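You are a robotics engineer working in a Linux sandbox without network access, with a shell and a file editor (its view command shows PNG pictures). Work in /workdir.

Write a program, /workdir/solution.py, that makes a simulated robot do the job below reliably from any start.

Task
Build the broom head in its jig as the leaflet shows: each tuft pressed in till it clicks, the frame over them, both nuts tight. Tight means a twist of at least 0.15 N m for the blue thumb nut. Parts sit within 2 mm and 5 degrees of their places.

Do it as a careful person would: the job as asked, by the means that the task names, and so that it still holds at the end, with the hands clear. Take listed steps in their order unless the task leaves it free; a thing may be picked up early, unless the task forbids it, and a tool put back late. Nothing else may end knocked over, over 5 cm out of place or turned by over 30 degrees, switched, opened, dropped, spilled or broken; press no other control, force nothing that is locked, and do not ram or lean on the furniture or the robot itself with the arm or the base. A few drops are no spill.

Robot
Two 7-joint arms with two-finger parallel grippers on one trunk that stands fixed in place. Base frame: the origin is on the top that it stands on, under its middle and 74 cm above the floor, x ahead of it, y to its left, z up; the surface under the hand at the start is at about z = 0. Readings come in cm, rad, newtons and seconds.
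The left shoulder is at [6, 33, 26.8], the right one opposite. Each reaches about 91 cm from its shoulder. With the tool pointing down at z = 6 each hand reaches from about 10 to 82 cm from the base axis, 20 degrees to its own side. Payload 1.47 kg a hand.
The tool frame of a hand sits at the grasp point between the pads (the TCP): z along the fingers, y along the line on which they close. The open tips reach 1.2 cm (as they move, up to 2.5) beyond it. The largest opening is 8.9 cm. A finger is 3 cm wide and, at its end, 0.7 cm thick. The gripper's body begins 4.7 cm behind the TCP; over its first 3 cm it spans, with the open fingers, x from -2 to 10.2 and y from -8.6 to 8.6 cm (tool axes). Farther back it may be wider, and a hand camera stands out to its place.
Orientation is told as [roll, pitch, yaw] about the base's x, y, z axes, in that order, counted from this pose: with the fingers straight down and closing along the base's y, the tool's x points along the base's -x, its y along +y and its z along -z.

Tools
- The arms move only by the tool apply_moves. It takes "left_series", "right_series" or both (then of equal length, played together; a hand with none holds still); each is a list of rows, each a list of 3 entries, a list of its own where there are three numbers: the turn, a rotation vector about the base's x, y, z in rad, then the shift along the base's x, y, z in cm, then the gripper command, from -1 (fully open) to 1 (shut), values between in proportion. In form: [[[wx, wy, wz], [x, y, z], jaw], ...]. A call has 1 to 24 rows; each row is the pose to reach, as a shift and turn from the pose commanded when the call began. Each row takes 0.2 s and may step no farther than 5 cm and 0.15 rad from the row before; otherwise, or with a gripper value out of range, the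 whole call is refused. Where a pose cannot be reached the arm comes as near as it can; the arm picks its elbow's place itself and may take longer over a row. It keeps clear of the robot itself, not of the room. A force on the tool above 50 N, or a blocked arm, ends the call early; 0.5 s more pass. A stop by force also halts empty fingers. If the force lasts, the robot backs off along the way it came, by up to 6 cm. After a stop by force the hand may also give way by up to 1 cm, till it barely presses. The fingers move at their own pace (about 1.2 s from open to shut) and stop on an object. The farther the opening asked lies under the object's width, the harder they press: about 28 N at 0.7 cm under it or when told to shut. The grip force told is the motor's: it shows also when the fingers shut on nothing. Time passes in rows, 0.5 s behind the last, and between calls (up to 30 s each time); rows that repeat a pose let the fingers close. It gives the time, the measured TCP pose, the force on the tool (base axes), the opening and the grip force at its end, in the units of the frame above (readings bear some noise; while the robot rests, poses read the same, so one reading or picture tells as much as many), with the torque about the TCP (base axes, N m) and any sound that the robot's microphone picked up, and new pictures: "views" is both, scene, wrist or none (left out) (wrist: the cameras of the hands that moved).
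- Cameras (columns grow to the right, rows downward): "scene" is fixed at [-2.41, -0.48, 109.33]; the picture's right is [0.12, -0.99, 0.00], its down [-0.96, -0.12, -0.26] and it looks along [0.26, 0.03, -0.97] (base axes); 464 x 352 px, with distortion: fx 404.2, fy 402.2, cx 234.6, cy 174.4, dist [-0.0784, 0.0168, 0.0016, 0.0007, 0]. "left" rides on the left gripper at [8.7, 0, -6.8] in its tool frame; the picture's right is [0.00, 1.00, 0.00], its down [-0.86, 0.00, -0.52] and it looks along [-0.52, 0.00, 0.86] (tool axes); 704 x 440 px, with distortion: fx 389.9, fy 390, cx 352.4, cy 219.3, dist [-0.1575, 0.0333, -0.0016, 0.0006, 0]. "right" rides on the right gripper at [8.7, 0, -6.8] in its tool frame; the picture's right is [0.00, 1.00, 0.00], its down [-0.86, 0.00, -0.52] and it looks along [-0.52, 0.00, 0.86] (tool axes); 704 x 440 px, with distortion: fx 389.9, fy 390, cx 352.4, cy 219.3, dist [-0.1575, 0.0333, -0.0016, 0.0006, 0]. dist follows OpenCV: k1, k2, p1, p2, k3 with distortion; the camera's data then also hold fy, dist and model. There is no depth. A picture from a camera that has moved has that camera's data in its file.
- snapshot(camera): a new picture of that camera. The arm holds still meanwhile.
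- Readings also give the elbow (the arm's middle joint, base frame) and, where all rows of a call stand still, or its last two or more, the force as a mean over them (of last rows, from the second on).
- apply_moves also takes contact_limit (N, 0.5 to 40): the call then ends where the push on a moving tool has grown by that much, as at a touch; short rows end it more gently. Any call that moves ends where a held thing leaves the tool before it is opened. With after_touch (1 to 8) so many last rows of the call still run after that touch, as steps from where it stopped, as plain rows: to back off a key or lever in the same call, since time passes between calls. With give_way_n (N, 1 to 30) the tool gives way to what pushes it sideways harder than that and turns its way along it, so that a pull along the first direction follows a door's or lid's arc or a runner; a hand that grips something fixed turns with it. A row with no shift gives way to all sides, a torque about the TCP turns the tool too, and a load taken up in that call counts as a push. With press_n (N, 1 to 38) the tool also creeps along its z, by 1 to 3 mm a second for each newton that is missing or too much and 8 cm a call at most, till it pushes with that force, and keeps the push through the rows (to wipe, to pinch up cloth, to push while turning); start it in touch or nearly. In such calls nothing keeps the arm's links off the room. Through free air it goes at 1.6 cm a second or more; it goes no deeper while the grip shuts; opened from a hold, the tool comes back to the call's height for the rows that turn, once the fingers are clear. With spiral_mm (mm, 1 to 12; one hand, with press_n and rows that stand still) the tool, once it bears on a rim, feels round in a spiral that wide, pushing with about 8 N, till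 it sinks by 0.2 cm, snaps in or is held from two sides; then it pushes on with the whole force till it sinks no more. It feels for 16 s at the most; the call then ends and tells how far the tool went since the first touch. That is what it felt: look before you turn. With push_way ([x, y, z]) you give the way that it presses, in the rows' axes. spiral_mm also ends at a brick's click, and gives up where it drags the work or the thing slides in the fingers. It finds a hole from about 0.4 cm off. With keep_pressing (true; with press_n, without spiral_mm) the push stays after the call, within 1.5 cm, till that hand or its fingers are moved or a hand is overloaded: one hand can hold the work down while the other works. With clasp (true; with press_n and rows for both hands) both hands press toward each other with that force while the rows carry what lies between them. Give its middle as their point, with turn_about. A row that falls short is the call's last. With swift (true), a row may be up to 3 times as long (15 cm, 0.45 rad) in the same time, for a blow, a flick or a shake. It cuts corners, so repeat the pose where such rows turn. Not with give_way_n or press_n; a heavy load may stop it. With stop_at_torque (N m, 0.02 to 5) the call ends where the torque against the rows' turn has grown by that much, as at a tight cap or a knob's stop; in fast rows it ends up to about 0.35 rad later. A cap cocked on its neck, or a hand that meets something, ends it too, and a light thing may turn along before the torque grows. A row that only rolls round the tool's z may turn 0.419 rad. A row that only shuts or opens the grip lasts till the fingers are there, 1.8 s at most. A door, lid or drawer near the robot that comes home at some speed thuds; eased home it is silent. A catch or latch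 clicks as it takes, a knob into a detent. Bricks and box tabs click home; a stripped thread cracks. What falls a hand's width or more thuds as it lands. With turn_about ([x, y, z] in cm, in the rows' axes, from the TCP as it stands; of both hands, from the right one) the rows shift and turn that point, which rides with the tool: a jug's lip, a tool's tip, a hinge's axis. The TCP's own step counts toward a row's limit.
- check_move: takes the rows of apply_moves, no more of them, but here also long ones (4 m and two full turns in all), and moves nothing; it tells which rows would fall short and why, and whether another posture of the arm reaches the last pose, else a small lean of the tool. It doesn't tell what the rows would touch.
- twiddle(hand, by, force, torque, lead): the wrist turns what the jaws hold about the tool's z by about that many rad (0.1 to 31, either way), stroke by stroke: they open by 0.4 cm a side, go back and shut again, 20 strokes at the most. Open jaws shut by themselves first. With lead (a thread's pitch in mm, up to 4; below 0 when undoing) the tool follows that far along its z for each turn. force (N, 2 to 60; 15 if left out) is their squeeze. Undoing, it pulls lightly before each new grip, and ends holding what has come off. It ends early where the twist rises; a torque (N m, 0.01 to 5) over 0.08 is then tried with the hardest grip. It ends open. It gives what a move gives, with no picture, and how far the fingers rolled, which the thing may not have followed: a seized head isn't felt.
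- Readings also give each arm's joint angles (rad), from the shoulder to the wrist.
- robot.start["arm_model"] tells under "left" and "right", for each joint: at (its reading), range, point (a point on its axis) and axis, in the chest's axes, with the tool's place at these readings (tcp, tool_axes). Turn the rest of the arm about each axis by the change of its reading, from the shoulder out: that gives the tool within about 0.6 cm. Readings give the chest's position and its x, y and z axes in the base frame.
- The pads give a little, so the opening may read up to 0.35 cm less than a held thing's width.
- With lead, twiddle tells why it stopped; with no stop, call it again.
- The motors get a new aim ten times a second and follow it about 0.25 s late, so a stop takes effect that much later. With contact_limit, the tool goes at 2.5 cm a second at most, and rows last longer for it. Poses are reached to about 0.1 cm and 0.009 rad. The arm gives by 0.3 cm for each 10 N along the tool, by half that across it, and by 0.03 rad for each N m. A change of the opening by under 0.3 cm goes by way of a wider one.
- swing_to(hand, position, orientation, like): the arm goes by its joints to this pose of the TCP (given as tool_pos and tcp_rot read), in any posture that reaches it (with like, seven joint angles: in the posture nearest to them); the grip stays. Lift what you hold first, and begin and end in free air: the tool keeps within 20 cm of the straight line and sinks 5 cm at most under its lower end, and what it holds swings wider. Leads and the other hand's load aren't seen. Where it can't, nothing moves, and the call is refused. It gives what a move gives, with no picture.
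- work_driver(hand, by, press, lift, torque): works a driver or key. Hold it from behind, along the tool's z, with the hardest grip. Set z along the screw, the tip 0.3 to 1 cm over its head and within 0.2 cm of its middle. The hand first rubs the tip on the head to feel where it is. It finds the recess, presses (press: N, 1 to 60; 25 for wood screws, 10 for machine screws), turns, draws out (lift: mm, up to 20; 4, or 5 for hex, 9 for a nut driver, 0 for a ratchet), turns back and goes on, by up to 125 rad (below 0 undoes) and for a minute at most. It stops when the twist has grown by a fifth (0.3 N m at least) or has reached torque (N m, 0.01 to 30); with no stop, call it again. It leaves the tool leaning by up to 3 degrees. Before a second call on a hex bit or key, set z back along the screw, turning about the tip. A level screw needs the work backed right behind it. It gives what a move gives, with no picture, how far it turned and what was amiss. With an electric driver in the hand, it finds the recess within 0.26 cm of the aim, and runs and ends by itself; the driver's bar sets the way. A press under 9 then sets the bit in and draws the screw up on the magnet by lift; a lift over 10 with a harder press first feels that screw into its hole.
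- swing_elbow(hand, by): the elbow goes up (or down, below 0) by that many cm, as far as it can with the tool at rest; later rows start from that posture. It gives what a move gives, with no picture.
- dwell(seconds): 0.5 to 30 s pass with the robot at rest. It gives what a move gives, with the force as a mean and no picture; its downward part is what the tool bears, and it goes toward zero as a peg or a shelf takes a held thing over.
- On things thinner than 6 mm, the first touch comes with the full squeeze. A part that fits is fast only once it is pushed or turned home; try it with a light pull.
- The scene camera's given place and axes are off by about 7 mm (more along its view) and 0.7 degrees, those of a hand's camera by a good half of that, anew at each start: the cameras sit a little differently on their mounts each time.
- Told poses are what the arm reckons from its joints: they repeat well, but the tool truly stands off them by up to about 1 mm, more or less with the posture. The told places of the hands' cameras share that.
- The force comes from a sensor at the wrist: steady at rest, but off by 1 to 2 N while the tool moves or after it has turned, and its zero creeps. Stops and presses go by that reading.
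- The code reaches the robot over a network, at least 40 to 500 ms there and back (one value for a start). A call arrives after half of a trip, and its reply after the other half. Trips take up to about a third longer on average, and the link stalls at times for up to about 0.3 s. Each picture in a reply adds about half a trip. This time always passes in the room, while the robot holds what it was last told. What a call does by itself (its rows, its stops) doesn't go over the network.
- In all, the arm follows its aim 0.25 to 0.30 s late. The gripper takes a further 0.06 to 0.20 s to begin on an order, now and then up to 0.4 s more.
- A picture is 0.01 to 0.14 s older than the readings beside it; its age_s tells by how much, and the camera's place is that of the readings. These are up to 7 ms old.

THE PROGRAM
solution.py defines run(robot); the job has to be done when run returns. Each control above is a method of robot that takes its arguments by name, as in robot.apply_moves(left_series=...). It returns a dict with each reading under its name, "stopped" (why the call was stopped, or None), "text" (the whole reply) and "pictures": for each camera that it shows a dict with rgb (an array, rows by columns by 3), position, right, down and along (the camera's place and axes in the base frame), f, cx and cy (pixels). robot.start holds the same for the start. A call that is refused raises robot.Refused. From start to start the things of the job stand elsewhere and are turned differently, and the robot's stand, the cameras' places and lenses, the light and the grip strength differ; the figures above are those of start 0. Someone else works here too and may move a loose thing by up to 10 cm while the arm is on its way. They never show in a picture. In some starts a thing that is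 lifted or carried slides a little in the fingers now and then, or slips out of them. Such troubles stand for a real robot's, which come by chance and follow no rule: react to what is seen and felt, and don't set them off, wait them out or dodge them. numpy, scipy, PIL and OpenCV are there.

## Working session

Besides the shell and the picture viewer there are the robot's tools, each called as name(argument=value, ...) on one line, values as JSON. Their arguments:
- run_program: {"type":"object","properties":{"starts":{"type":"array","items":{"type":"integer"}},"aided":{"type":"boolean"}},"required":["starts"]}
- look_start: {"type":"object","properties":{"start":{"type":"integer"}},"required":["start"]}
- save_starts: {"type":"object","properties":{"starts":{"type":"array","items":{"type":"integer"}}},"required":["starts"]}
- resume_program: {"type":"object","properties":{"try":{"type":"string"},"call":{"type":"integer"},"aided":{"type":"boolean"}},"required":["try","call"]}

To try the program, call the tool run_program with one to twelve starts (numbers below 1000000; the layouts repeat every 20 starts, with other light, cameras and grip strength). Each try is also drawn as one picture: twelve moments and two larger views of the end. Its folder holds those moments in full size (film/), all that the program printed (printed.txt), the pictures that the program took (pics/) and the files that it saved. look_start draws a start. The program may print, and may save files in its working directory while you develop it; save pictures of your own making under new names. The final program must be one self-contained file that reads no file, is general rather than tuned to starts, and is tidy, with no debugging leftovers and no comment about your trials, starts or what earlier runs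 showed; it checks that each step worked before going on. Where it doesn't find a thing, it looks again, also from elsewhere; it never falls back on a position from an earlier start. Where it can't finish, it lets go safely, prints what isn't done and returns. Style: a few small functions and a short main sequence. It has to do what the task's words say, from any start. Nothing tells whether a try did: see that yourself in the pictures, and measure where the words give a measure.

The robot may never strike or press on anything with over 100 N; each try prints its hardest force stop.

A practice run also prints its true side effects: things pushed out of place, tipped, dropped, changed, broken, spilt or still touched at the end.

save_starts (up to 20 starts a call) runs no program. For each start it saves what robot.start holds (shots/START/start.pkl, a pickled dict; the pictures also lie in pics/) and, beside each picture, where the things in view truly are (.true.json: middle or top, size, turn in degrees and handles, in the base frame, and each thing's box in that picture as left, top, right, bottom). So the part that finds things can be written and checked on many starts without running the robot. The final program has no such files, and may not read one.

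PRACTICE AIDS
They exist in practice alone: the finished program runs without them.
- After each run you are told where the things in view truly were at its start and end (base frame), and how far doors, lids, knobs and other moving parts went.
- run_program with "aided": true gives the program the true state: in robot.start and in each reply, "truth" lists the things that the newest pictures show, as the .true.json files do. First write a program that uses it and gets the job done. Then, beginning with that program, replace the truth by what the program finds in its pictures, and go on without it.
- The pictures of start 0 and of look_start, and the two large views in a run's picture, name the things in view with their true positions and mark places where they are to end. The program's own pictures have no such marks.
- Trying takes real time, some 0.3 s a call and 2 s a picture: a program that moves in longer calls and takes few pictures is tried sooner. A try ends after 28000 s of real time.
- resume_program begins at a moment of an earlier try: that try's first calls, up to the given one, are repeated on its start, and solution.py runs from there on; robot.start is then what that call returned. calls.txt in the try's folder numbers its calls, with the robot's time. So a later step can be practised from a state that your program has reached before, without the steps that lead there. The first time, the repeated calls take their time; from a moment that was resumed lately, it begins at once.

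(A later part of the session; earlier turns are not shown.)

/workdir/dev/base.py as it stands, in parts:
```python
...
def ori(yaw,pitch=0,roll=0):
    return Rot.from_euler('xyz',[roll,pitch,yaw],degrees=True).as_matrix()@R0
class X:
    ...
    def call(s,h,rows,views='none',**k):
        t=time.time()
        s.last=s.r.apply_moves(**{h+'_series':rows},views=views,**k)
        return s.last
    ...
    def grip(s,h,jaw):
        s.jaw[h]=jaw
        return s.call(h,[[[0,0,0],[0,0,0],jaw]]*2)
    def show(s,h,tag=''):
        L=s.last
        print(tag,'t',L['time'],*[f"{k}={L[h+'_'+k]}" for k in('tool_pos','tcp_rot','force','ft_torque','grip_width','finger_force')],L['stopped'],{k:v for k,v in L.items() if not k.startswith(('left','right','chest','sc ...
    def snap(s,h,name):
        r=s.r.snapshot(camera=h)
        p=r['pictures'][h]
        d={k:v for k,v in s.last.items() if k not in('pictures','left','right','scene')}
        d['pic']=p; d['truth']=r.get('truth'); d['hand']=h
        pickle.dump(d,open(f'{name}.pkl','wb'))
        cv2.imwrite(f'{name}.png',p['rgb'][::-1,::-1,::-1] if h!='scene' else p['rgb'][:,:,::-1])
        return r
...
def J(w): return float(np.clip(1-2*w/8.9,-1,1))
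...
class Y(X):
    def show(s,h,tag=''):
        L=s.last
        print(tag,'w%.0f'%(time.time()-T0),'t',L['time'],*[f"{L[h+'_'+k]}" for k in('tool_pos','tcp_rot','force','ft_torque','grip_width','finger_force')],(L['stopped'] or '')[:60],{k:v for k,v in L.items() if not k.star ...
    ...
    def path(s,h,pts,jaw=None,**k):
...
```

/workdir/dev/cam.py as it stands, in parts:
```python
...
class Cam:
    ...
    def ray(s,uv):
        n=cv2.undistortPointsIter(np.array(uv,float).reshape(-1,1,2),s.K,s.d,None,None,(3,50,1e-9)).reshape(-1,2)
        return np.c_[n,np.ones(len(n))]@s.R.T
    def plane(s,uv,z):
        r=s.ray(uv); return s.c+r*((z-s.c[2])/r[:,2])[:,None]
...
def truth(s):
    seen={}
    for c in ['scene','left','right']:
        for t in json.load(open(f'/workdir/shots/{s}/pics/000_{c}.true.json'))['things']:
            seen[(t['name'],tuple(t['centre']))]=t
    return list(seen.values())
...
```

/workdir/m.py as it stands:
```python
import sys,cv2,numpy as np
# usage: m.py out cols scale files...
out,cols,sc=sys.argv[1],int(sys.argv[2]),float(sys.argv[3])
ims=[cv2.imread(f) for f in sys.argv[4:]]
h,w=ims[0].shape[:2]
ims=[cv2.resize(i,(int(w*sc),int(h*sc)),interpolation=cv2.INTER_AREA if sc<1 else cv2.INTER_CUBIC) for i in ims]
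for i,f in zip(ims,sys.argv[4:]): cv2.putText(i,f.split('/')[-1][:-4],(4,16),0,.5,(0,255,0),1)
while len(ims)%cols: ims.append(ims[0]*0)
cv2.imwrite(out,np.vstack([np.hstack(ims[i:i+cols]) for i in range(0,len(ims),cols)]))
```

resume_program(try="runs/005_start16", call=75, aided=true)

```text
start 16: the program ran to its end; ended at 242 s after 47 calls; force stops 0; side effects: broom nut is still touched; picture: runs/006_start16/film.png
truly, at the start (base frame, cm): white clamp frame middle [30.0, 5.0, 3.4], turned -90.0 degrees; black bristle tuft middle [20.6, 23.2, 4.3], turned 53.0 degrees; black bristle tuft middle [45.3, 24.9, 4.3], turned -113.0 degrees; black bristle tuft middle [22.3, 40.2, 4.3], turned 40.0 degrees; black bristle tuft middle [39.9, 46.3, 4.3], turned 111.0 degrees; yellow bristle tuft middle [22.3, -22.0, 4.3], turned -77.0 degrees; yellow bristle tuft middle [32.9, -19.9, 5.2], turned 9.0 degrees; yellow bristle tuft middle [51.3, -24.5, 4.3], turned -145.0 degrees; yellow bristle tuft middle [41.5, -15.3, 4.3], turned -47.0 degrees; blue thumb nut middle [21.6, 29.3, 1.0], turned -45.0 degrees; blue thumb nut middle [42.5, -37.7, 1.0], turned 9.0 degrees; red broom block middle [39.5, 5.0, 6.7], turned -90.0 degrees; broom jig middle [35.5, 5.0, 3.4], turned -90.0 degrees; broom head leaflet middle [61.0, 2.1, 13.3], turned -89.0 degrees; black tuft board middle [37.5, 35.5, 1.0], turned -90.0 degrees; yellow tuft board middle [37.5, -25.5, 1.0], turned -90.0 degrees
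truly, at the end (base frame, cm): white clamp frame middle [39.5, 4.9, 9.2], turned -90.0 degrees; black bristle tuft middle [39.5, 14.1, 11.3], turned 90.0 degrees; black bristle tuft middle [39.5, 11.5, 11.4], turned -90.0 degrees; black bristle tuft middle [39.5, -1.5, 11.6], turned 90.0 degrees; black bristle tuft middle [39.5, -4.1, 11.7], turned 90.0 degrees; yellow bristle tuft middle [39.5, 1.1, 11.6], turned -90.0 degrees; yellow bristle tuft middle [39.5, 3.7, 11.5], turned -90.0 degrees; yellow bristle tuft middle [39.5, 6.3, 11.5], turned -90.0 degrees; yellow bristle tuft middle [39.5, 8.9, 11.4], turned -91.0 degrees; blue thumb nut middle [21.6, 29.3, 1.0], turned -45.0 degrees; blue thumb nut middle [39.5, -9.2, 11.9], turned 18.0 degrees; red broom block middle [39.5, 4.9, 6.9], turned -90.0 degrees; broom jig middle [35.5, 4.9, 3.4], turned -90.0 degrees; yellow tuft board middle [37.5, -25.5, 1.0], turned -90.0 degrees; broom head leaflet middle [61.0, 2.1, 13.3], turned -89.0 degrees; black tuft board middle [37.5, 35.5, 1.0], turned -90.0 degrees
press w300 t 166.2 [39.66, -4.09, 17.94] [0.0, 0.006, -1.576] [-3.2, -4.1, 15.4] [-0.24, 0.09, -0.02] 0.0 15.6  {'heard': 'snap'}
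press w307 t 170.1 [39.62, -1.45, 17.95] [-0.002, -0.003, -1.574] [-4.1, -4.4, 14.7] [-0.09, 0.12, 0.03] 0.0 15.2  
press w312 t 173.4 [39.59, 3.77, 17.95] [0.01, 0.0, -1.574] [-2.7, -3.7, 11.9] [-0.12, 0.07, 0.01] 0.0 14.6  {'heard': 'snap'}
press w318 t 176.5 [39.59, 6.39, 17.93] [0.004, 0.001, -1.571] [-2.5, -2.4, 11.2] [-0.14, 0.06, -0.01] 0.0 15.1  
press w323 t 179.8 [39.54, 11.6, 17.97] [0.004, 0.002, -1.569] [-1.3, -1.8, 10.5] [-0.13, 0.06, -0.01] 0.0 15.3  {'heard': 'snap'}
press w327 t 182.8 [39.55, 14.2, 17.94] [0.002, 0.002, -1.571] [-2.2, -3.8, 11.0] [-0.15, 0.09, -0.01] 0.0 15.4  
a w332 t 186.4 [30.07, 5.14, 12.01] [-0.002, -0.007, -1.569] [-0.4, 0.2, 0.5] [-0.02, -0.07, 0.01] 6.22 0.2  
at w348 t 199.3 [29.99, 5.01, 5.33] [-0.005, 0.002, -1.571] [-0.2, 0.2, 0.0] [-0.02, -0.05, 0.01] 6.22 0.1  
grip w352 t 201.3 [29.98, 5.0, 5.31] [-0.005, 0.002, -1.573] [-0.5, -0.1, 0.9] [-0.18, -0.02, -0.03] 4.59 20.1  
up w371 t 208.2 [29.96, 5.01, 19.99] [-0.002, -0.005, -1.573] [0.0, -0.1, -0.6] [0.02, 0.0, -0.01] 4.59 20.6  
over w378 t 210.5 [39.44, 5.11, 18.86] [0.0, -0.005, -1.571] [0.1, -0.2, -0.3] [0.03, 0.02, -0.01] 4.59 19.8  
down w393 t 215.6 [39.6, 4.96, 10.86] [-0.002, 0.003, -1.571] [-0.2, -0.3, 0.8] [-0.01, 0.0, 0.0] 4.59 20.2 stopped in row 2 (right hand): the force on the tool changed 
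[{'name': 'white clamp frame', 'centre': [39.6, 5.0, 8.9], 'size': [31.2, 4.6, 1.2], 'yaw': -90.0, 'tilt': 0, 'foot_top_z': [8.3, 9.5]}]
open w399 t 217.5 [39.6, 4.96, 10.86] [-0.002, 0.003, -1.571] [-0.1, 0.1, 0.4] [-0.03, -0.01, -0.01] 5.99 0.1  
nut w407 t 222.9 [42.5, -37.64, 2.88] [0.0, -0.002, -1.744] [0.0, 0.0, 0.1] [0.0, 0.0, -0.01] 4.51 0.0  
grip w410 t 224.6 [42.43, -37.63, 2.84] [0.0, -0.002, -1.744] [-0.1, 0.0, 0.2] [0.0, -0.02, -0.01] 2.59 21.0  
over w420 t 229.1 [39.55, -9.24, 14.93] [0.004, -0.001, -1.572] [-0.1, -0.2, -0.3] [0.04, 0.0, -0.01] 2.59 21.1  
on w428 t 231.0 [39.5, -9.18, 13.56] [0.002, -0.003, -1.572] [-1.1, 0.6, -2.6] [0.0, 0.06, 0.01] 2.59 20.7 stopped in row 1 (right hand): the force on the tool changed
```

```bash
cd /workdir/runs/006_start16; python3 ../../m.py ../../v/a.png 2 1 f1.png f4.png f5.png n0.png n1.png n2.png; tail -5 calls.txt
```

```text
118 229.3 s snapshot
119 231.0 s apply_moves
120 237.1 s apply_moves
121 241.7 s apply_moves
122 241.9 s snapshot
```

View /workdir/v/a.png

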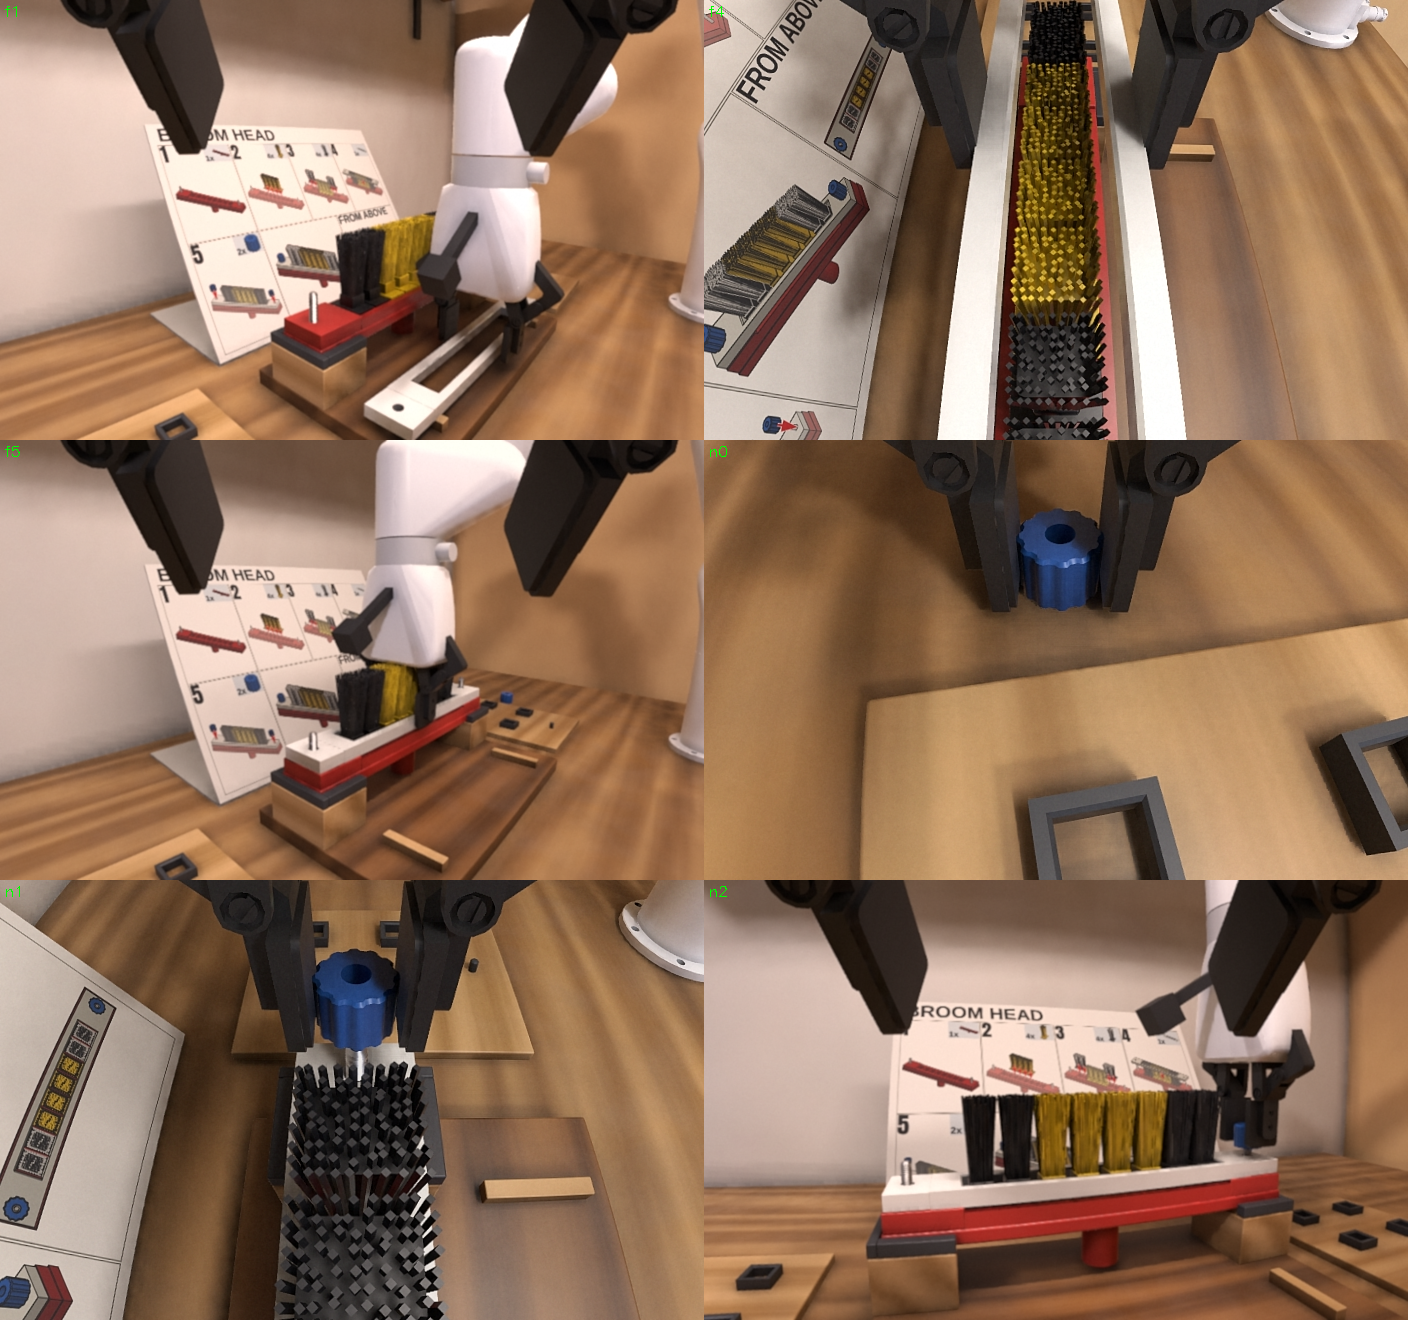

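```bash
cd /workdir; cat > dev/e4.py <<'E'
def run(robot):
    x=Y(robot); B=[39.5,5]; h='right'
    def tr(): print('    ',[(t['name'][:5],t['centre'],t['yaw'],t['tilt']) for t in x.last.get('truth',[]) if 'frame' in t['name'] or 'block' in t['name'] or ('nut' in t['name'] and t['centre'][2]>3)])
    x.path(h,[[30,5,22,-90],[30,5,10,-90]],jaw=J(6.2))
    x.path('left',[[22,22,22,0,-50]])
    x.path(h,[[30,5,5.4,-90]])
    x.grip(h,1)
    x.path(h,[[30,5,20,-90],[39.5,5,20,-90]]); x.path(h,[[39.5,5,18.8,-90]]); x.show(h,'over')
    x.path(h,[[39.5,5,11.3,-90]],contact_limit=12); x.show(h,'down')
    x.snap('left','f5')
    for i in range(4):
        x.call(h,[[[0,0,0],[0,0,-.2],1]]); x.show(h); tr()
    x.grip(h,J(6)); x.show(h,'open'); tr()
    x.path(h,[[39.5,5,22,-90],[42.5,-37.7,22,-100],[42.5,-37.7,8,-100]],jaw=J(4.5)); tr()
    x.path(h,[[42.5,-37.7,2.9,-100]]); x.show(h,'nut')
    x.grip(h,1); x.show(h,'grip')
    x.path(h,[[42.5,-37.7,20,-100],[39.5,-9.2,20,-90]])
    x.path(h,[[39.5,-9.2,14.3,-90]]); x.show(h,'over'); x.snap('left','n1')
    for i in range(16):
        r=x.call(h,[[[0,0,0],[0,0,-.12],1]]); x.show(h); tr()
        if r[h+'_force'][2]>3: break
    for i in range(5):
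        x.last=robot.twiddle(hand=h,by=6.28 if i<2 else 31,force=15,torque=.25,lead=1.25); x.show(h,'tw'); tr()
        x.snap('left',f'n{i+2}')
        if i==0: print(x.last['text'][-500:])
E
cat dev/base.py dev/e4.py > solution.py
```

```text
(no output)
```

resume_program(try="runs/005_start16", call=75, aided=true)

```text
start 16: the program ran to its end; ended at 244 s after 40 calls; force stops 0; side effects: broom block tipped; broom block was pushed out of place; picture: runs/007_start16/film.png
truly, at the start (base frame, cm): white clamp frame middle [30.0, 5.0, 3.4], turned -90.0 degrees; black bristle tuft middle [20.6, 23.2, 4.3], turned 53.0 degrees; black bristle tuft middle [45.3, 24.9, 4.3], turned -113.0 degrees; black bristle tuft middle [22.3, 40.2, 4.3], turned 40.0 degrees; black bristle tuft middle [39.9, 46.3, 4.3], turned 111.0 degrees; yellow bristle tuft middle [22.3, -22.0, 4.3], turned -77.0 degrees; yellow bristle tuft middle [32.9, -19.9, 5.2], turned 9.0 degrees; yellow bristle tuft middle [51.3, -24.5, 4.3], turned -145.0 degrees; yellow bristle tuft middle [41.5, -15.3, 4.3], turned -47.0 degrees; blue thumb nut middle [21.6, 29.3, 1.0], turned -45.0 degrees; blue thumb nut middle [42.5, -37.7, 1.0], turned 9.0 degrees; red broom block middle [39.5, 5.0, 6.7], turned -90.0 degrees; broom jig middle [35.5, 5.0, 3.4], turned -90.0 degrees; broom head leaflet middle [61.0, 2.1, 13.3], turned -89.0 degrees; black tuft board middle [37.5, 35.5, 1.0], turned -90.0 degrees; yellow tuft board middle [37.5, -25.5, 1.0], turned -90.0 degrees
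truly, at the end (base frame, cm): white clamp frame middle [37.4, 3.9, 8.2], turned -90.0 degrees; black bristle tuft middle [35.1, 12.9, 7.9], turned 90.0 degrees; black bristle tuft middle [35.1, 10.3, 7.9], turned -90.0 degrees; black bristle tuft middle [35.2, -2.7, 7.9], turned 90.0 degrees; black bristle tuft middle [35.2, -5.3, 7.9], turned 90.0 degrees; yellow bristle tuft middle [35.2, -0.1, 7.9], turned -90.0 degrees; yellow bristle tuft middle [35.2, 2.5, 7.9], turned -90.0 degrees; yellow bristle tuft middle [35.2, 5.1, 7.9], turned -90.0 degrees; yellow bristle tuft middle [35.2, 7.7, 7.9], turned -90.0 degrees; blue thumb nut middle [35.2, -10.4, 7.9], turned 83.0 degrees; red broom block middle [39.7, 3.8, 8.5], turned -90.0 degrees; broom jig middle [35.5, 3.8, 3.4], turned -89.0 degrees; yellow tuft board middle [37.5, -25.5, 1.0], turned -90.0 degrees; broom head leaflet middle [61.0, 2.1, 13.3], turned -89.0 degrees; black tuft board middle [37.5, 35.5, 1.0], turned -90.0 degrees
]
 w95 t 206.5 [39.49, -9.09, 13.2] [0.002, 0.002, -1.574] [-1.0, -0.7, 2.2] [-0.03, 0.04, 0.01] 2.59 20.8  
     [('white', [39.5, 5.1, 8.9], -90.0, 0), ('blue ', [39.5, -9.2, 11.3], 19.0, 0), ('red b', [39.5, 5.0, 6.7], -90.0, 0)]
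 w99 t 207.5 [39.5, -9.09, 13.19] [0.002, 0.002, -1.574] [-1.8, -1.4, 4.6] [-0.02, 0.08, 0.01] 2.59 21.0  
     [('white', [39.5, 5.1, 8.9], -90.0, 0), ('blue ', [39.5, -9.2, 11.3], 19.0, 0), ('red b', [39.5, 5.0, 6.7], -90.0, 0)]
tw w179 t 234.0 [39.67, -9.09, 13.99] [-0.01, 0.005, -2.176] [-0.2, -0.1, -0.7] [0.03, -0.01, 0.0] 0.0 17.0 the grip shut on nothing {'fingers rolled': 3.665, 'strokes': 2}
     [('white', [37.4, 3.9, 8.2], -90.0, 97), ('blue ', [35.2, -10.4, 7.9], 83.0, 97), ('red b', [39.7, 3.8, 8.5], -90.0, 97)]
ght_tool_pos: [39.67, -9.09, 13.99]
right_tcp_rot: [-0.01, 0.005, -2.176]
right_force: [-0.2, -0.1, -0.7]
right_mean force: [-0.24, -0.1, -0.73]
right_ft_torque: [0.03, -0.01, 0.0]
right_grip_width: 0.0
right_finger_force: 17.0
right_joint angles: [0.398, -0.066, 0.213, 2.388, 0.037, 0.817, -0.379]
right_elbow: [8.5, -30.7, 56.39]
chest position: [-0.0, -0.01, 26.79]
chest axes: [[1.0, 0.0, 0.0], [0.0, 1.0, 0.0], [0.0, 0.0, 1.0]]
fingers rolled: 3.665
strokes: 2
stopped: the grip shut on nothing
tw w185 t 236.5 [39.67, -9.09, 13.99] [-0.01, 0.005, -2.176] [-0.1, 0.0, -0.7] [0.01, -0.01, 0.0] 0.0 17.3 the jaws are shut, and hold nothing {'fingers rolled': 0.0, 'strokes': 0}
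     [('white', [37.4, 3.9, 8.2], -90.0, 97), ('blue ', [35.2, -10.4, 7.9], 83.0, 97), ('red b', [39.7, 3.8, 8.5], -90.0, 97)]
tw w190 t 239.1 [39.67, -9.09, 13.99] [-0.01, 0.005, -2.176] [-0.1, -0.1, -1.0] [0.02, -0.01, 0.0] 0.0 17.0 the jaws are shut, and hold nothing {'fingers rolled': 0.0, 'strokes': 0}
     [('white', [37.4, 3.9, 8.2], -90.0, 97), ('blue ', [35.2, -10.4, 7.9], 83.0, 97), ('red b', [39.7, 3.8, 8.5], -90.0, 97)]
tw w195 t 241.5 [39.67, -9.09, 13.99] [-0.01, 0.007, -2.176] [-0.2, -0.1, -0.8] [0.02, -0.02, 0.0] 0.0 17.0 the jaws are shut, and hold nothing {'fingers rolled': 0.0, 'strokes': 0}
     [('white', [37.4, 3.9, 8.2], -90.0, 97), ('blue ', [35.2, -10.4, 7.9], 83.0, 97), ('red b', [39.7, 3.8, 8.5], -90.0, 97)]
tw w200 t 244.1 [39.67, -9.09, 13.99] [-0.01, 0.007, -2.176] [-0.1, -0.2, -0.8] [0.04, -0.01, 0.0] 0.0 17.3 the jaws are shut, and hold nothing {'fingers rolled': 0.0, 'strokes': 0}
     [('white', [37.4, 3.9, 8.2], -90.0, 97), ('blue ', [35.2, -10.4, 7.9], 83.0, 97), ('red b', [39.7, 3.8, 8.5], -90.0, 97)]
```

```bash
cd /workdir; cut -c1-200 runs/007*/printed.txt | head -42
```

```text
over w27 t 173.9 [39.48, 4.99, 18.8] [0.003, 0.0, -1.573] [-0.1, -0.3, -0.4] [0.04, -0.01, 0.0] 4.59 20.9  
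down w34 t 177.6 [39.52, 5.04, 11.25] [0.003, 0.002, -1.573] [0.0, 0.1, -0.6] [-0.01, 0.01, 0.01] 4.59 20.3  
 w37 t 178.8 [39.52, 5.08, 11.04] [0.003, 0.002, -1.573] [0.0, 0.3, -0.7] [-0.03, 0.01, 0.01] 4.59 20.6  
     [('white', [39.5, 5.1, 9.1], -90.0, 0), ('red b', [39.5, 5.0, 6.7], -90.0, 0)]
 w42 t 180.4 [39.54, 5.11, 11.0] [0.003, 0.0, -1.573] [-0.2, -0.2, 2.3] [-0.06, 0.02, 0.0] 4.59 20.3  
     [('white', [39.5, 5.1, 9.0], -90.0, 0), ('red b', [39.5, 5.0, 6.7], -90.0, 0)]
 w44 t 181.3 [39.53, 5.12, 10.99] [0.005, 0.0, -1.573] [0.2, -0.5, 5.5] [-0.11, 0.02, 0.0] 4.59 20.9  
     [('white', [39.5, 5.1, 9.0], -90.0, 0), ('red b', [39.5, 5.0, 6.7], -90.0, 0)]
 w46 t 182.2 [39.55, 5.1, 10.87] [0.005, 0.0, -1.573] [-0.8, -1.6, 8.4] [-0.27, 0.09, -0.09] 4.59 21.0  {'heard': 'snap, snap, snap'}
     [('white', [39.5, 5.1, 8.9], -90.0, 0), ('red b', [39.5, 5.0, 6.7], -90.0, 0)]
open w50 t 184.2 [39.53, 5.07, 10.86] [0.003, 0.0, -1.573] [0.2, 0.2, -0.4] [-0.02, 0.03, 0.0] 5.99 0.0  
     [('white', [39.5, 5.1, 8.9], -90.0, 0), ('red b', [39.5, 5.0, 6.7], -90.0, 0)]
     [('white', [39.5, 5.1, 8.9], -90.0, 0), ('red b', [39.5, 5.0, 6.7], -90.0, 0)]
nut w58 t 190.1 [42.55, -37.63, 2.91] [0.0, -0.003, -1.749] [-0.1, 0.4, -0.1] [-0.04, -0.01, 0.0] 4.51 0.0  
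grip w61 t 191.8 [42.5, -37.64, 2.89] [0.0, -0.003, -1.749] [-0.1, 0.2, -0.3] [-0.01, -0.01, 0.0] 2.59 20.9  
over w74 t 197.3 [39.51, -9.08, 14.26] [0.003, 0.002, -1.574] [-0.2, 0.3, -0.2] [-0.03, -0.02, 0.0] 2.59 20.9  
 w78 t 198.5 [39.52, -9.08, 14.15] [0.003, 0.002, -1.574] [0.0, 0.1, -0.3] [-0.01, 0.01, 0.01] 2.59 20.8  
     [('white', [39.5, 5.1, 8.9], -90.0, 0), ('blue ', [39.5, -9.1, 12.3], 19.0, 0), ('red b', [39.5, 5.0, 6.7], -90.0, 0)]
 w80 t 199.4 [39.5, -9.06, 14.05] [0.003, 0.002, -1.574] [0.1, -0.1, -0.3] [0.02, 0.01, 0.0] 2.59 21.1  
     [('white', [39.5, 5.1, 8.9], -90.0, 0), ('blue ', [39.5, -9.1, 12.2], 19.0, 0), ('red b', [39.5, 5.0, 6.7], -90.0, 0)]
 w82 t 200.3 [39.51, -9.09, 13.94] [0.003, 0.002, -1.574] [0.1, 0.3, -0.4] [-0.03, 0.01, 0.0] 2.59 20.7  
     [('white', [39.5, 5.1, 8.9], -90.0, 0), ('blue ', [39.5, -9.2, 12.1], 19.0, 0), ('red b', [39.5, 5.0, 6.7], -90.0, 0)]
 w84 t 201.2 [39.5, -9.07, 13.81] [0.003, 0.002, -1.574] [0.0, 0.2, -0.4] [-0.03, 0.01, 0.0] 2.59 20.7  
     [('white', [39.5, 5.1, 8.9], -90.0, 0), ('blue ', [39.5, -9.2, 11.9], 19.0, 0), ('red b', [39.5, 5.0, 6.7], -90.0, 0)]
 w85 t 202.1 [39.5, -9.09, 13.71] [0.003, 0.002, -1.574] [0.0, 0.2, -0.3] [-0.03, 0.01, 0.01] 2.59 20.8  
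     [('white', [39.5, 5.1, 8.9], -90.0, 0), ('blue ', [39.5, -9.2, 11.8], 19.0, 0), ('red b', [39.5, 5.0, 6.7], -90.0, 0)]
 w86 t 203.0 [39.48, -9.09, 13.62] [0.003, 0.0, -1.574] [0.1, 0.3, -0.4] [-0.03, 0.02, 0.0] 2.59 20.7  
     [('white', [39.5, 5.1, 8.9], -90.0, 0), ('blue ', [39.5, -9.2, 11.7], 19.0, 0), ('red b', [39.5, 5.0, 6.7], -90.0, 0)]
 w88 t 203.9 [39.47, -9.1, 13.47] [0.003, 0.0, -1.574] [0.0, 0.3, -0.3] [-0.03, 0.01, 0.0] 2.59 21.1  
     [('white', [39.5, 5.1, 8.9], -90.0, 0), ('blue ', [39.5, -9.2, 11.6], 19.0, 0), ('red b', [39.5, 5.0, 6.7], -90.0, 0)]
 w90 t 204.8 [39.51, -9.09, 13.35] [0.003, 0.0, -1.574] [-0.1, 0.0, -0.2] [-0.01, 0.02, 0.0] 2.59 21.1  
     [('white', [39.5, 5.1, 8.9], -90.0, 0), ('blue ', [39.5, -9.2, 11.5], 19.0, 0), ('red b', [39.5, 5.0, 6.7], -90.0, 0)]
 w93 t 205.7 [39.47, -9.1, 13.2] [0.002, 0.002, -1.576] [0.1, 0.3, -1.7] [-0.01, 0.02, 0.0] 2.59 20.8  
     [('white', [39.5, 5.1, 8.9], -90.0, 0), ('blue ', [39.5, -9.2, 11.3], 19.0, 0), ('red b', [39.5, 5.0, 6.7], -90.0, 0)]
 w95 t 206.5 [39.49, -9.09, 13.2] [0.002, 0.002, -1.574] [-1.0, -0.7, 2.2] [-0.03, 0.04, 0.01] 2.59 20.8  
     [('white', [39.5, 5.1, 8.9], -90.0, 0), ('blue ', [39.5, -9.2, 11.3], 19.0, 0), ('red b', [39.5, 5.0, 6.7], -90.0, 0)]
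 w99 t 207.5 [39.5, -9.09, 13.19] [0.002, 0.002, -1.574] [-1.8, -1.4, 4.6] [-0.02, 0.08, 0.01] 2.59 21.0  
     [('white', [39.5, 5.1, 8.9], -90.0, 0), ('blue ', [39.5, -9.2, 11.3], 19.0, 0), ('red b', [39.5, 5.0, 6.7], -90.0, 0)]
tw w179 t 234.0 [39.67, -9.09, 13.99] [-0.01, 0.005, -2.176] [-0.2, -0.1, -0.7] [0.03, -0.01, 0.0] 0.0 17.0 the grip shut on nothing {'fingers rolled': 3.665, 'strokes': 2}
     [('white', [37.4, 3.9, 8.2], -90.0, 97), ('blue ', [35.2, -10.4, 7.9], 83.0, 97), ('red b', [39.7, 3.8, 8.5], -90.0, 97)]
ght_tool_pos: [39.67, -9.09, 13.99]
right_tcp_rot: [-0.01, 0.005, -2.176]
```

```bash
cd /workdir; ls runs/007_start16/film; cat > dev/e5.py <<'E'
def run(robot):
    x=Y(robot); h='right'
    x.path(h,[[35,-12,25,-90]])
    R=ori(-90,-58.76)
    c=np.array([35,-12+26,29.])-R@[8.7,0,-6.8]
    x.path('left',[[40,30,40,120],[40,30,40,270],[*c,270,-58.76]]); x.show('left')
    for w in(8.9,5,3.2,0):
        x.grip(h,J(w)); x.show(h); x.snap('left',f'g{w}'); x.snap(h,f'r{w}')
    x.path(h,[[35,-12,25,0]],jaw=J(3.2)); x.show(h); x.snap('left','gs')
E
cat dev/base.py dev/e5.py > solution.py; cd runs/007_start16/film; python3 ../../../m.py ../../../v/b.png 3 .7 $(ls | sed -n '7,12p')
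```

```text
00_157s.png
01_168s.png
02_168s.png
03_178s.png
04_178s.png
05_189s.png
06_189s.png
07_199s.png
08_199s.png
09_234s.png
10_234s.png
11_244s.png
```

run_program(starts=[1])

```text
start 1: the program ran to its end; ended at 18 s after 16 calls; force stops 0; side effects: none; picture: runs/008_start1/film.png
truly, at the start (base frame, cm): white clamp frame middle [30.0, 5.0, 3.4], turned -90.0 degrees; black bristle tuft middle [33.8, 37.9, 5.2], turned 23.0 degrees; black bristle tuft middle [21.7, 24.8, 4.3], turned 124.0 degrees; black bristle tuft middle [43.5, 48.2, 4.3], turned 126.0 degrees; black bristle tuft middle [21.7, 40.7, 4.3], turned -100.0 degrees; yellow bristle tuft middle [52.2, -18.9, 4.3], turned -137.0 degrees; yellow bristle tuft middle [29.1, -39.1, 4.3], turned -105.0 degrees; yellow bristle tuft middle [52.7, -27.8, 4.3], turned 55.0 degrees; yellow bristle tuft middle [43.9, -26.5, 5.2], turned -81.0 degrees; blue thumb nut middle [43.3, 28.1, 1.9], turned 134.0 degrees; blue thumb nut middle [21.7, -1.4, 1.0], turned -158.0 degrees; red broom block middle [39.5, 5.0, 6.7], turned -90.0 degrees; yellow tuft board middle [37.5, -25.5, 1.0], turned -90.0 degrees; broom jig middle [35.5, 5.0, 3.4], turned -90.0 degrees; broom head leaflet middle [62.6, 10.3, 13.3], turned -96.0 degrees; black tuft board middle [37.5, 35.5, 1.0], turned -90.0 degrees
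truly, at the end (base frame, cm): white clamp frame middle [30.0, 5.0, 3.4], turned -90.0 degrees; black bristle tuft middle [33.8, 37.9, 5.2], turned 23.0 degrees; black bristle tuft middle [21.7, 24.8, 4.3], turned 124.0 degrees; black bristle tuft middle [43.5, 48.2, 4.3], turned 126.0 degrees; black bristle tuft middle [21.7, 40.7, 4.3], turned -100.0 degrees; yellow bristle tuft middle [52.2, -18.9, 4.3], turned -137.0 degrees; yellow bristle tuft middle [29.1, -39.1, 4.3], turned -105.0 degrees; yellow bristle tuft middle [52.7, -27.8, 4.3], turned 55.0 degrees; yellow bristle tuft middle [43.9, -26.5, 5.2], turned -81.0 degrees; blue thumb nut middle [43.3, 28.1, 1.9], turned 134.0 degrees; blue thumb nut middle [21.7, -1.4, 1.0], turned -158.0 degrees; red broom block middle [39.5, 5.0, 6.7], turned -90.0 degrees; yellow tuft board middle [37.5, -25.5, 1.0], turned -90.0 degrees; broom jig middle [35.5, 5.0, 3.4], turned -90.0 degrees; broom head leaflet middle [62.6, 10.3, 13.3], turned -96.0 degrees; black tuft board middle [37.5, 35.5, 1.0], turned -90.0 degrees
 w6 t 5.9 [38.23, 24.11, 39.99] [0.006, 0.005, 1.349] [0.1, -0.8, -0.3] [0.13, 0.03, -0.01] 8.88 0.1 stopped in row 12 (left hand): the arm was blocked (hand on  {'the left wrist leant on something, up to 38 N': '', 'hardest press of base, trunk or arm so far': '35 N', 'stops so far': 1}
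 w10 t 7.0 [35.04, -11.99, 24.96] [0.003, 0.0, -1.571] [0.0, 0.2, -0.2] [-0.02, -0.01, 0.01] 8.88 0.0  {'the left wrist leant on something, up to 15 N': '', 'hardest press of base, trunk or arm so far': '35 N', 'stops so far': 1}
 w18 t 9.4 [35.03, -11.99, 24.97] [0.003, 0.0, -1.571] [0.4, 0.0, 0.0] [0.01, 0.05, 0.0] 5.0 0.1  {'the left wrist leant on something, up to 12 N': '', 'hardest press of base, trunk or arm so far': '35 N', 'stops so far': 1}
 w23 t 11.6 [35.03, -11.99, 24.97] [0.003, -0.002, -1.571] [0.2, 0.2, 0.0] [-0.02, 0.02, 0.0] 3.19 0.0  {'the left wrist leant on something, up to 12 N': '', 'hardest press of base, trunk or arm so far': '35 N', 'stops so far': 1}
 w29 t 14.0 [35.03, -11.99, 24.97] [0.003, -0.002, -1.571] [0.2, 0.0, -0.2] [0.01, 0.02, 0.0] 0.0 17.2  {'the left wrist leant on something, up to 12 N': '', 'hardest press of base, trunk or arm so far': '35 N', 'stops so far': 1}
 w36 t 17.6 [35.01, -12.01, 24.98] [0.0, 0.0, 0.0] [0.3, 0.1, -0.1] [0.0, 0.05, 0.0] 3.19 0.1  {'the left wrist leant on something, up to 13 N': '', 'hardest press of base, trunk or arm so far': '35 N', 'stops so far': 1}
```

View /workdir/v/b.png

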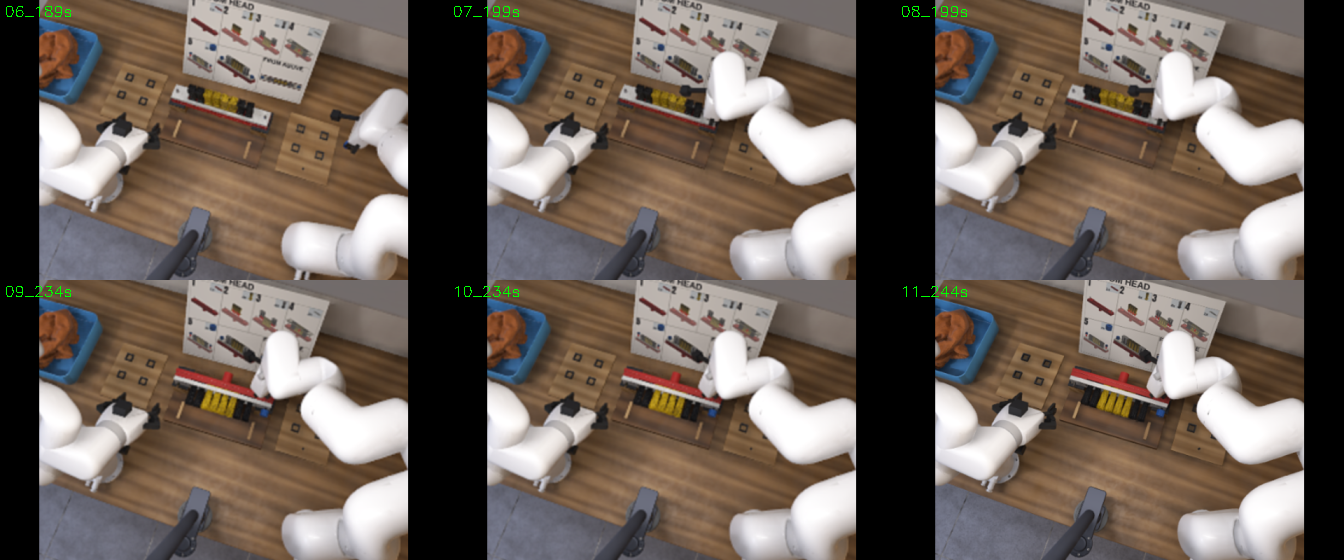

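```bash
cd /workdir; grep -n -i -e block -e leant runs/008_start1/calls.txt | head -3; python3 - <<'E'
import pickle,cv2,numpy as np
ims=[cv2.resize(pickle.load(open(f'shots/{s}/start.pkl','rb'))['pictures']['scene']['rgb'][:,:,::-1],None,fx=1.6,fy=1.6,interpolation=cv2.INTER_CUBIC) for s in(7,14)]
cv2.imwrite('v/a.png',np.hstack(ims))
f=cv2.imread('runs/008_start1/film.png'); print(f.shape); cv2.imwrite('v/b.png',cv2.resize(f,None,fx=.7,fy=.7,interpolation=cv2.INTER_AREA))
E
```

```text
(1000, 1280, 3)
```

View /workdir/v/a.png

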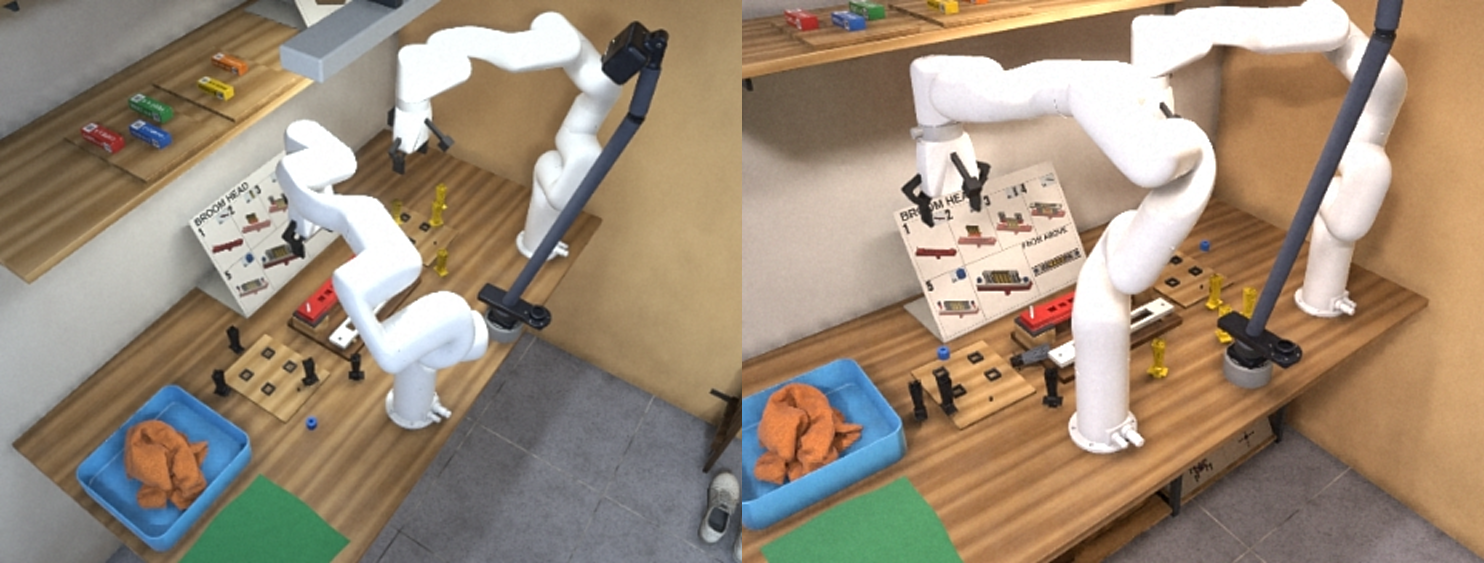

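View /workdir/v/b.png

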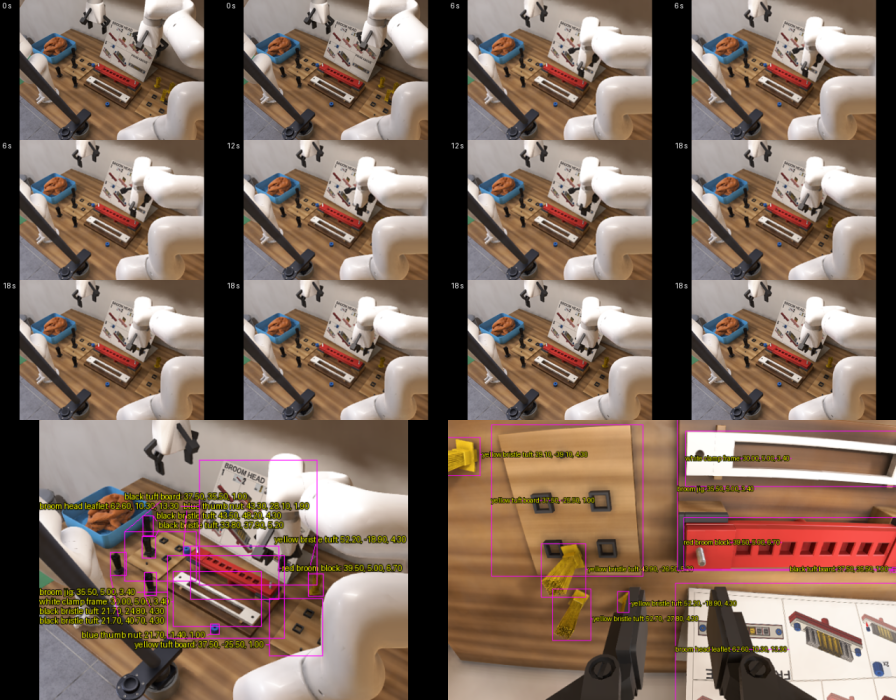

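```bash
cd /workdir; cat > t1.py <<'E'
import sys; sys.path.insert(0,'dev')
from cam import *
np.set_printoptions(precision=1,suppress=True)
def C(s):
    c=Cam(pickle.load(open(f'shots/{s}/start.pkl','rb'))['pictures']['scene'])
    b=[t for t in truth(s) if 'block' in t['name']][0]['centre']; c.c=c.c-[b[0],b[1],0]; return c
a,b=C(7),C(14)
def pl(c,p,q):
    r=c.ray(np.array([p,q])/1.6); n=np.cross(*r); return n,n@c.c
n,d=pl(b,(0,76),(380,12))
for uv in((28,284),(310,88)):
    r=a.ray(np.array([uv])/1.6)[0]; print('shelf lower edge rel block',a.c+r*(d-n@a.c)/(n@r))
print('table',a.plane(np.array([(12,445),(195,290),(600,215),(440,140)])/1.6,0), b.plane(np.array([(685,297),(480,200),(0,355)])/1.6,0))
print('tub',a.plane(np.array([(172,384),(252,440),(162,550),(76,478)])/1.6,7))
for s in range(20):
    T=truth(s); bl=np.array([t for t in T if 'block' in t['name']][0]['centre'])
    print(s,bl[:2],[(t['name'][:7],(np.array(t['centre'])-bl)[:2],t['yaw']) for t in T if any(k in t['name'] for k in('board','leaf','tub'))])
E
python3 t1.py | sed 's/array//g'
sed -i "s/\[40,30,40,120\],\[40,30,40,270\]/[33,28,32,120],[33,28,32,270]/" dev/e5.py; cat >> dev/e5.py <<'E'
    x.path('left',[[33,30,30,270],[33,45,28,90]]); r=x.snap('left','tub'); print([t for t in r['truth'] if 'tub' in t['name'] or 'green' in t['name']])
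    x.path(h,[[25,-12,30,0,-85]]); x.show(h); x.snap(h,'sh0')
    x.path(h,[[15,-8,45,0,-85]]); x.show(h); x.snap(h,'sh1')
E
cat dev/base.py dev/e5.py > solution.py
```

```text
shelf lower edge rel block [ 2.3 70.5 66.6]
shelf lower edge rel block [ 2.1  6.2 65.8]
table [[ 34.9  80.8   0. ]
 [ 34.5  22.4   0. ]
 [-42.2 -69.4   0. ]
 [ 16.6 -73.1   0. ]] [[-43.9 -69.3   0. ]
 [ 24.  -69.9   0. ]
 [ 37.9  64.3   0. ]]
tub [[ 12.5  49.7   7. ]
 [-12.1  49.7   7. ]
 [-14.2  78.    7. ]
 [ 11.6  78.1   7. ]]
0 [39.5  5. ] [('broom h', ([22.8,  7.6]), -90.0), ('black t', ([-0.7, 29.3]), -91.0), ('yellow ', ([ -2. , -30.5]), -90.0)]
1 [39.5  5. ] [('yellow ', ([ -2. , -30.5]), -90.0), ('broom h', ([23.1,  5.3]), -96.0), ('black t', ([-2. , 30.5]), -90.0)]
2 [39.5 -5. ] [('yellow ', ([ -2. , -30.5]), -90.0), ('broom h', ([22. , -5.8]), -88.0), ('black t', ([-2. , 30.5]), -90.0)]
3 [39.5 -5. ] [('black t', ([-1.8, 28.5]), -90.0), ('yellow ', ([ -2. , -30.5]), -90.0), ('broom h', ([24.5,  0. ]), -90.0)]
4 [34.5 10. ] [('broom h', ([24.4,  8. ]), -89.0), ('black t', ([-2. , 30.5]), -90.0), ('yellow ', ([ -2. , -30.5]), -90.0)]
5 [39.5 -5. ] [('yellow ', ([ -1.9, -27.5]), -88.0), ('broom h', ([25.1, -0.5]), -90.0), ('black t', ([-1.8, 31.9]), -92.0)]
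6 [34.5 10. ] [('yellow ', ([ -2. , -30.5]), -90.0), ('broom h', ([23.5,  5. ]), -91.0), ('black t', ([-2. , 30.5]), -90.0)]
7 [39.5 15. ] [('black t', ([-2. , 30.5]), -90.0), ('yellow ', ([ -2. , -30.5]), -90.0), ('broom h', ([25.1, -0.5]), -91.0)]
8 [39.5  5. ] [('yellow ', ([ -2. , -30.5]), -90.0), ('broom h', ([22.9, -6.8]), -90.0), ('black t', ([-2. , 30.5]), -90.0)]
9 [34.5  0. ] [('broom h', ([23.5,  2.9]), -91.0), ('yellow ', ([ -2. , -30.5]), -90.0), ('black t', ([-2. , 30.5]), -90.0)]
10 [39.5 -5. ] [('black t', ([-2. , 30.5]), -90.0), ('broom h', ([24.5, -4.8]), -86.0), ('yellow ', ([ -0.2, -31. ]), -88.0)]
11 [39.5 15. ] [('yellow ', ([ -2. , -30.5]), -90.0), ('broom h', ([24.5,  0.8]), -91.0)]
12 [39.5  5. ] [('yellow ', ([ -0.6, -30.9]), -93.0), ('broom h', ([24. ,  1.2]), -86.0), ('black t', ([-2. , 30.5]), -90.0)]
13 [ 34.5 -10. ] [('yellow ', ([ -0.7, -29.5]), -91.0), ('broom h', ([24.4, -0.1]), -87.0), ('black t', ([-2.1, 31.7]), -95.0)]
14 [34.5 15. ] [('black t', ([-2. , 30.5]), -90.0), ('broom h', ([23.8,  8.1]), -88.0), ('yellow ', ([  0.4, -29.2]), -89.0)]
15 [39.5 -5. ] [('yellow ', ([ -2. , -30.5]), -90.0), ('broom h', ([24.4, -3. ]), -93.0)]
16 [39.5  5. ] [('broom h', ([21.5, -2.9]), -89.0), ('black t', ([-2. , 30.5]), -90.0), ('yellow ', ([ -2. , -30.5]), -90.0)]
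17 [39.5 15. ] [('yellow ', ([ -2. , -30.5]), -90.0), ('broom h', ([24.4, -3.2]), -88.0), ('black t', ([-0.8, 29.1]), -97.0)]
18 [39.5 -5. ] [('yellow ', ([ -2. , -30.5]), -90.0), ('broom h', ([24.5, -6.5]), -92.0), ('black t', ([-2. , 30.5]), -90.0)]
19 [34.5  0. ] [('yellow ', ([ -2. , -30.5]), -90.0), ('broom h', ([24.8,  3.1]), -91.0), ('black t', ([-2. , 30.5]), -90.0)]
```

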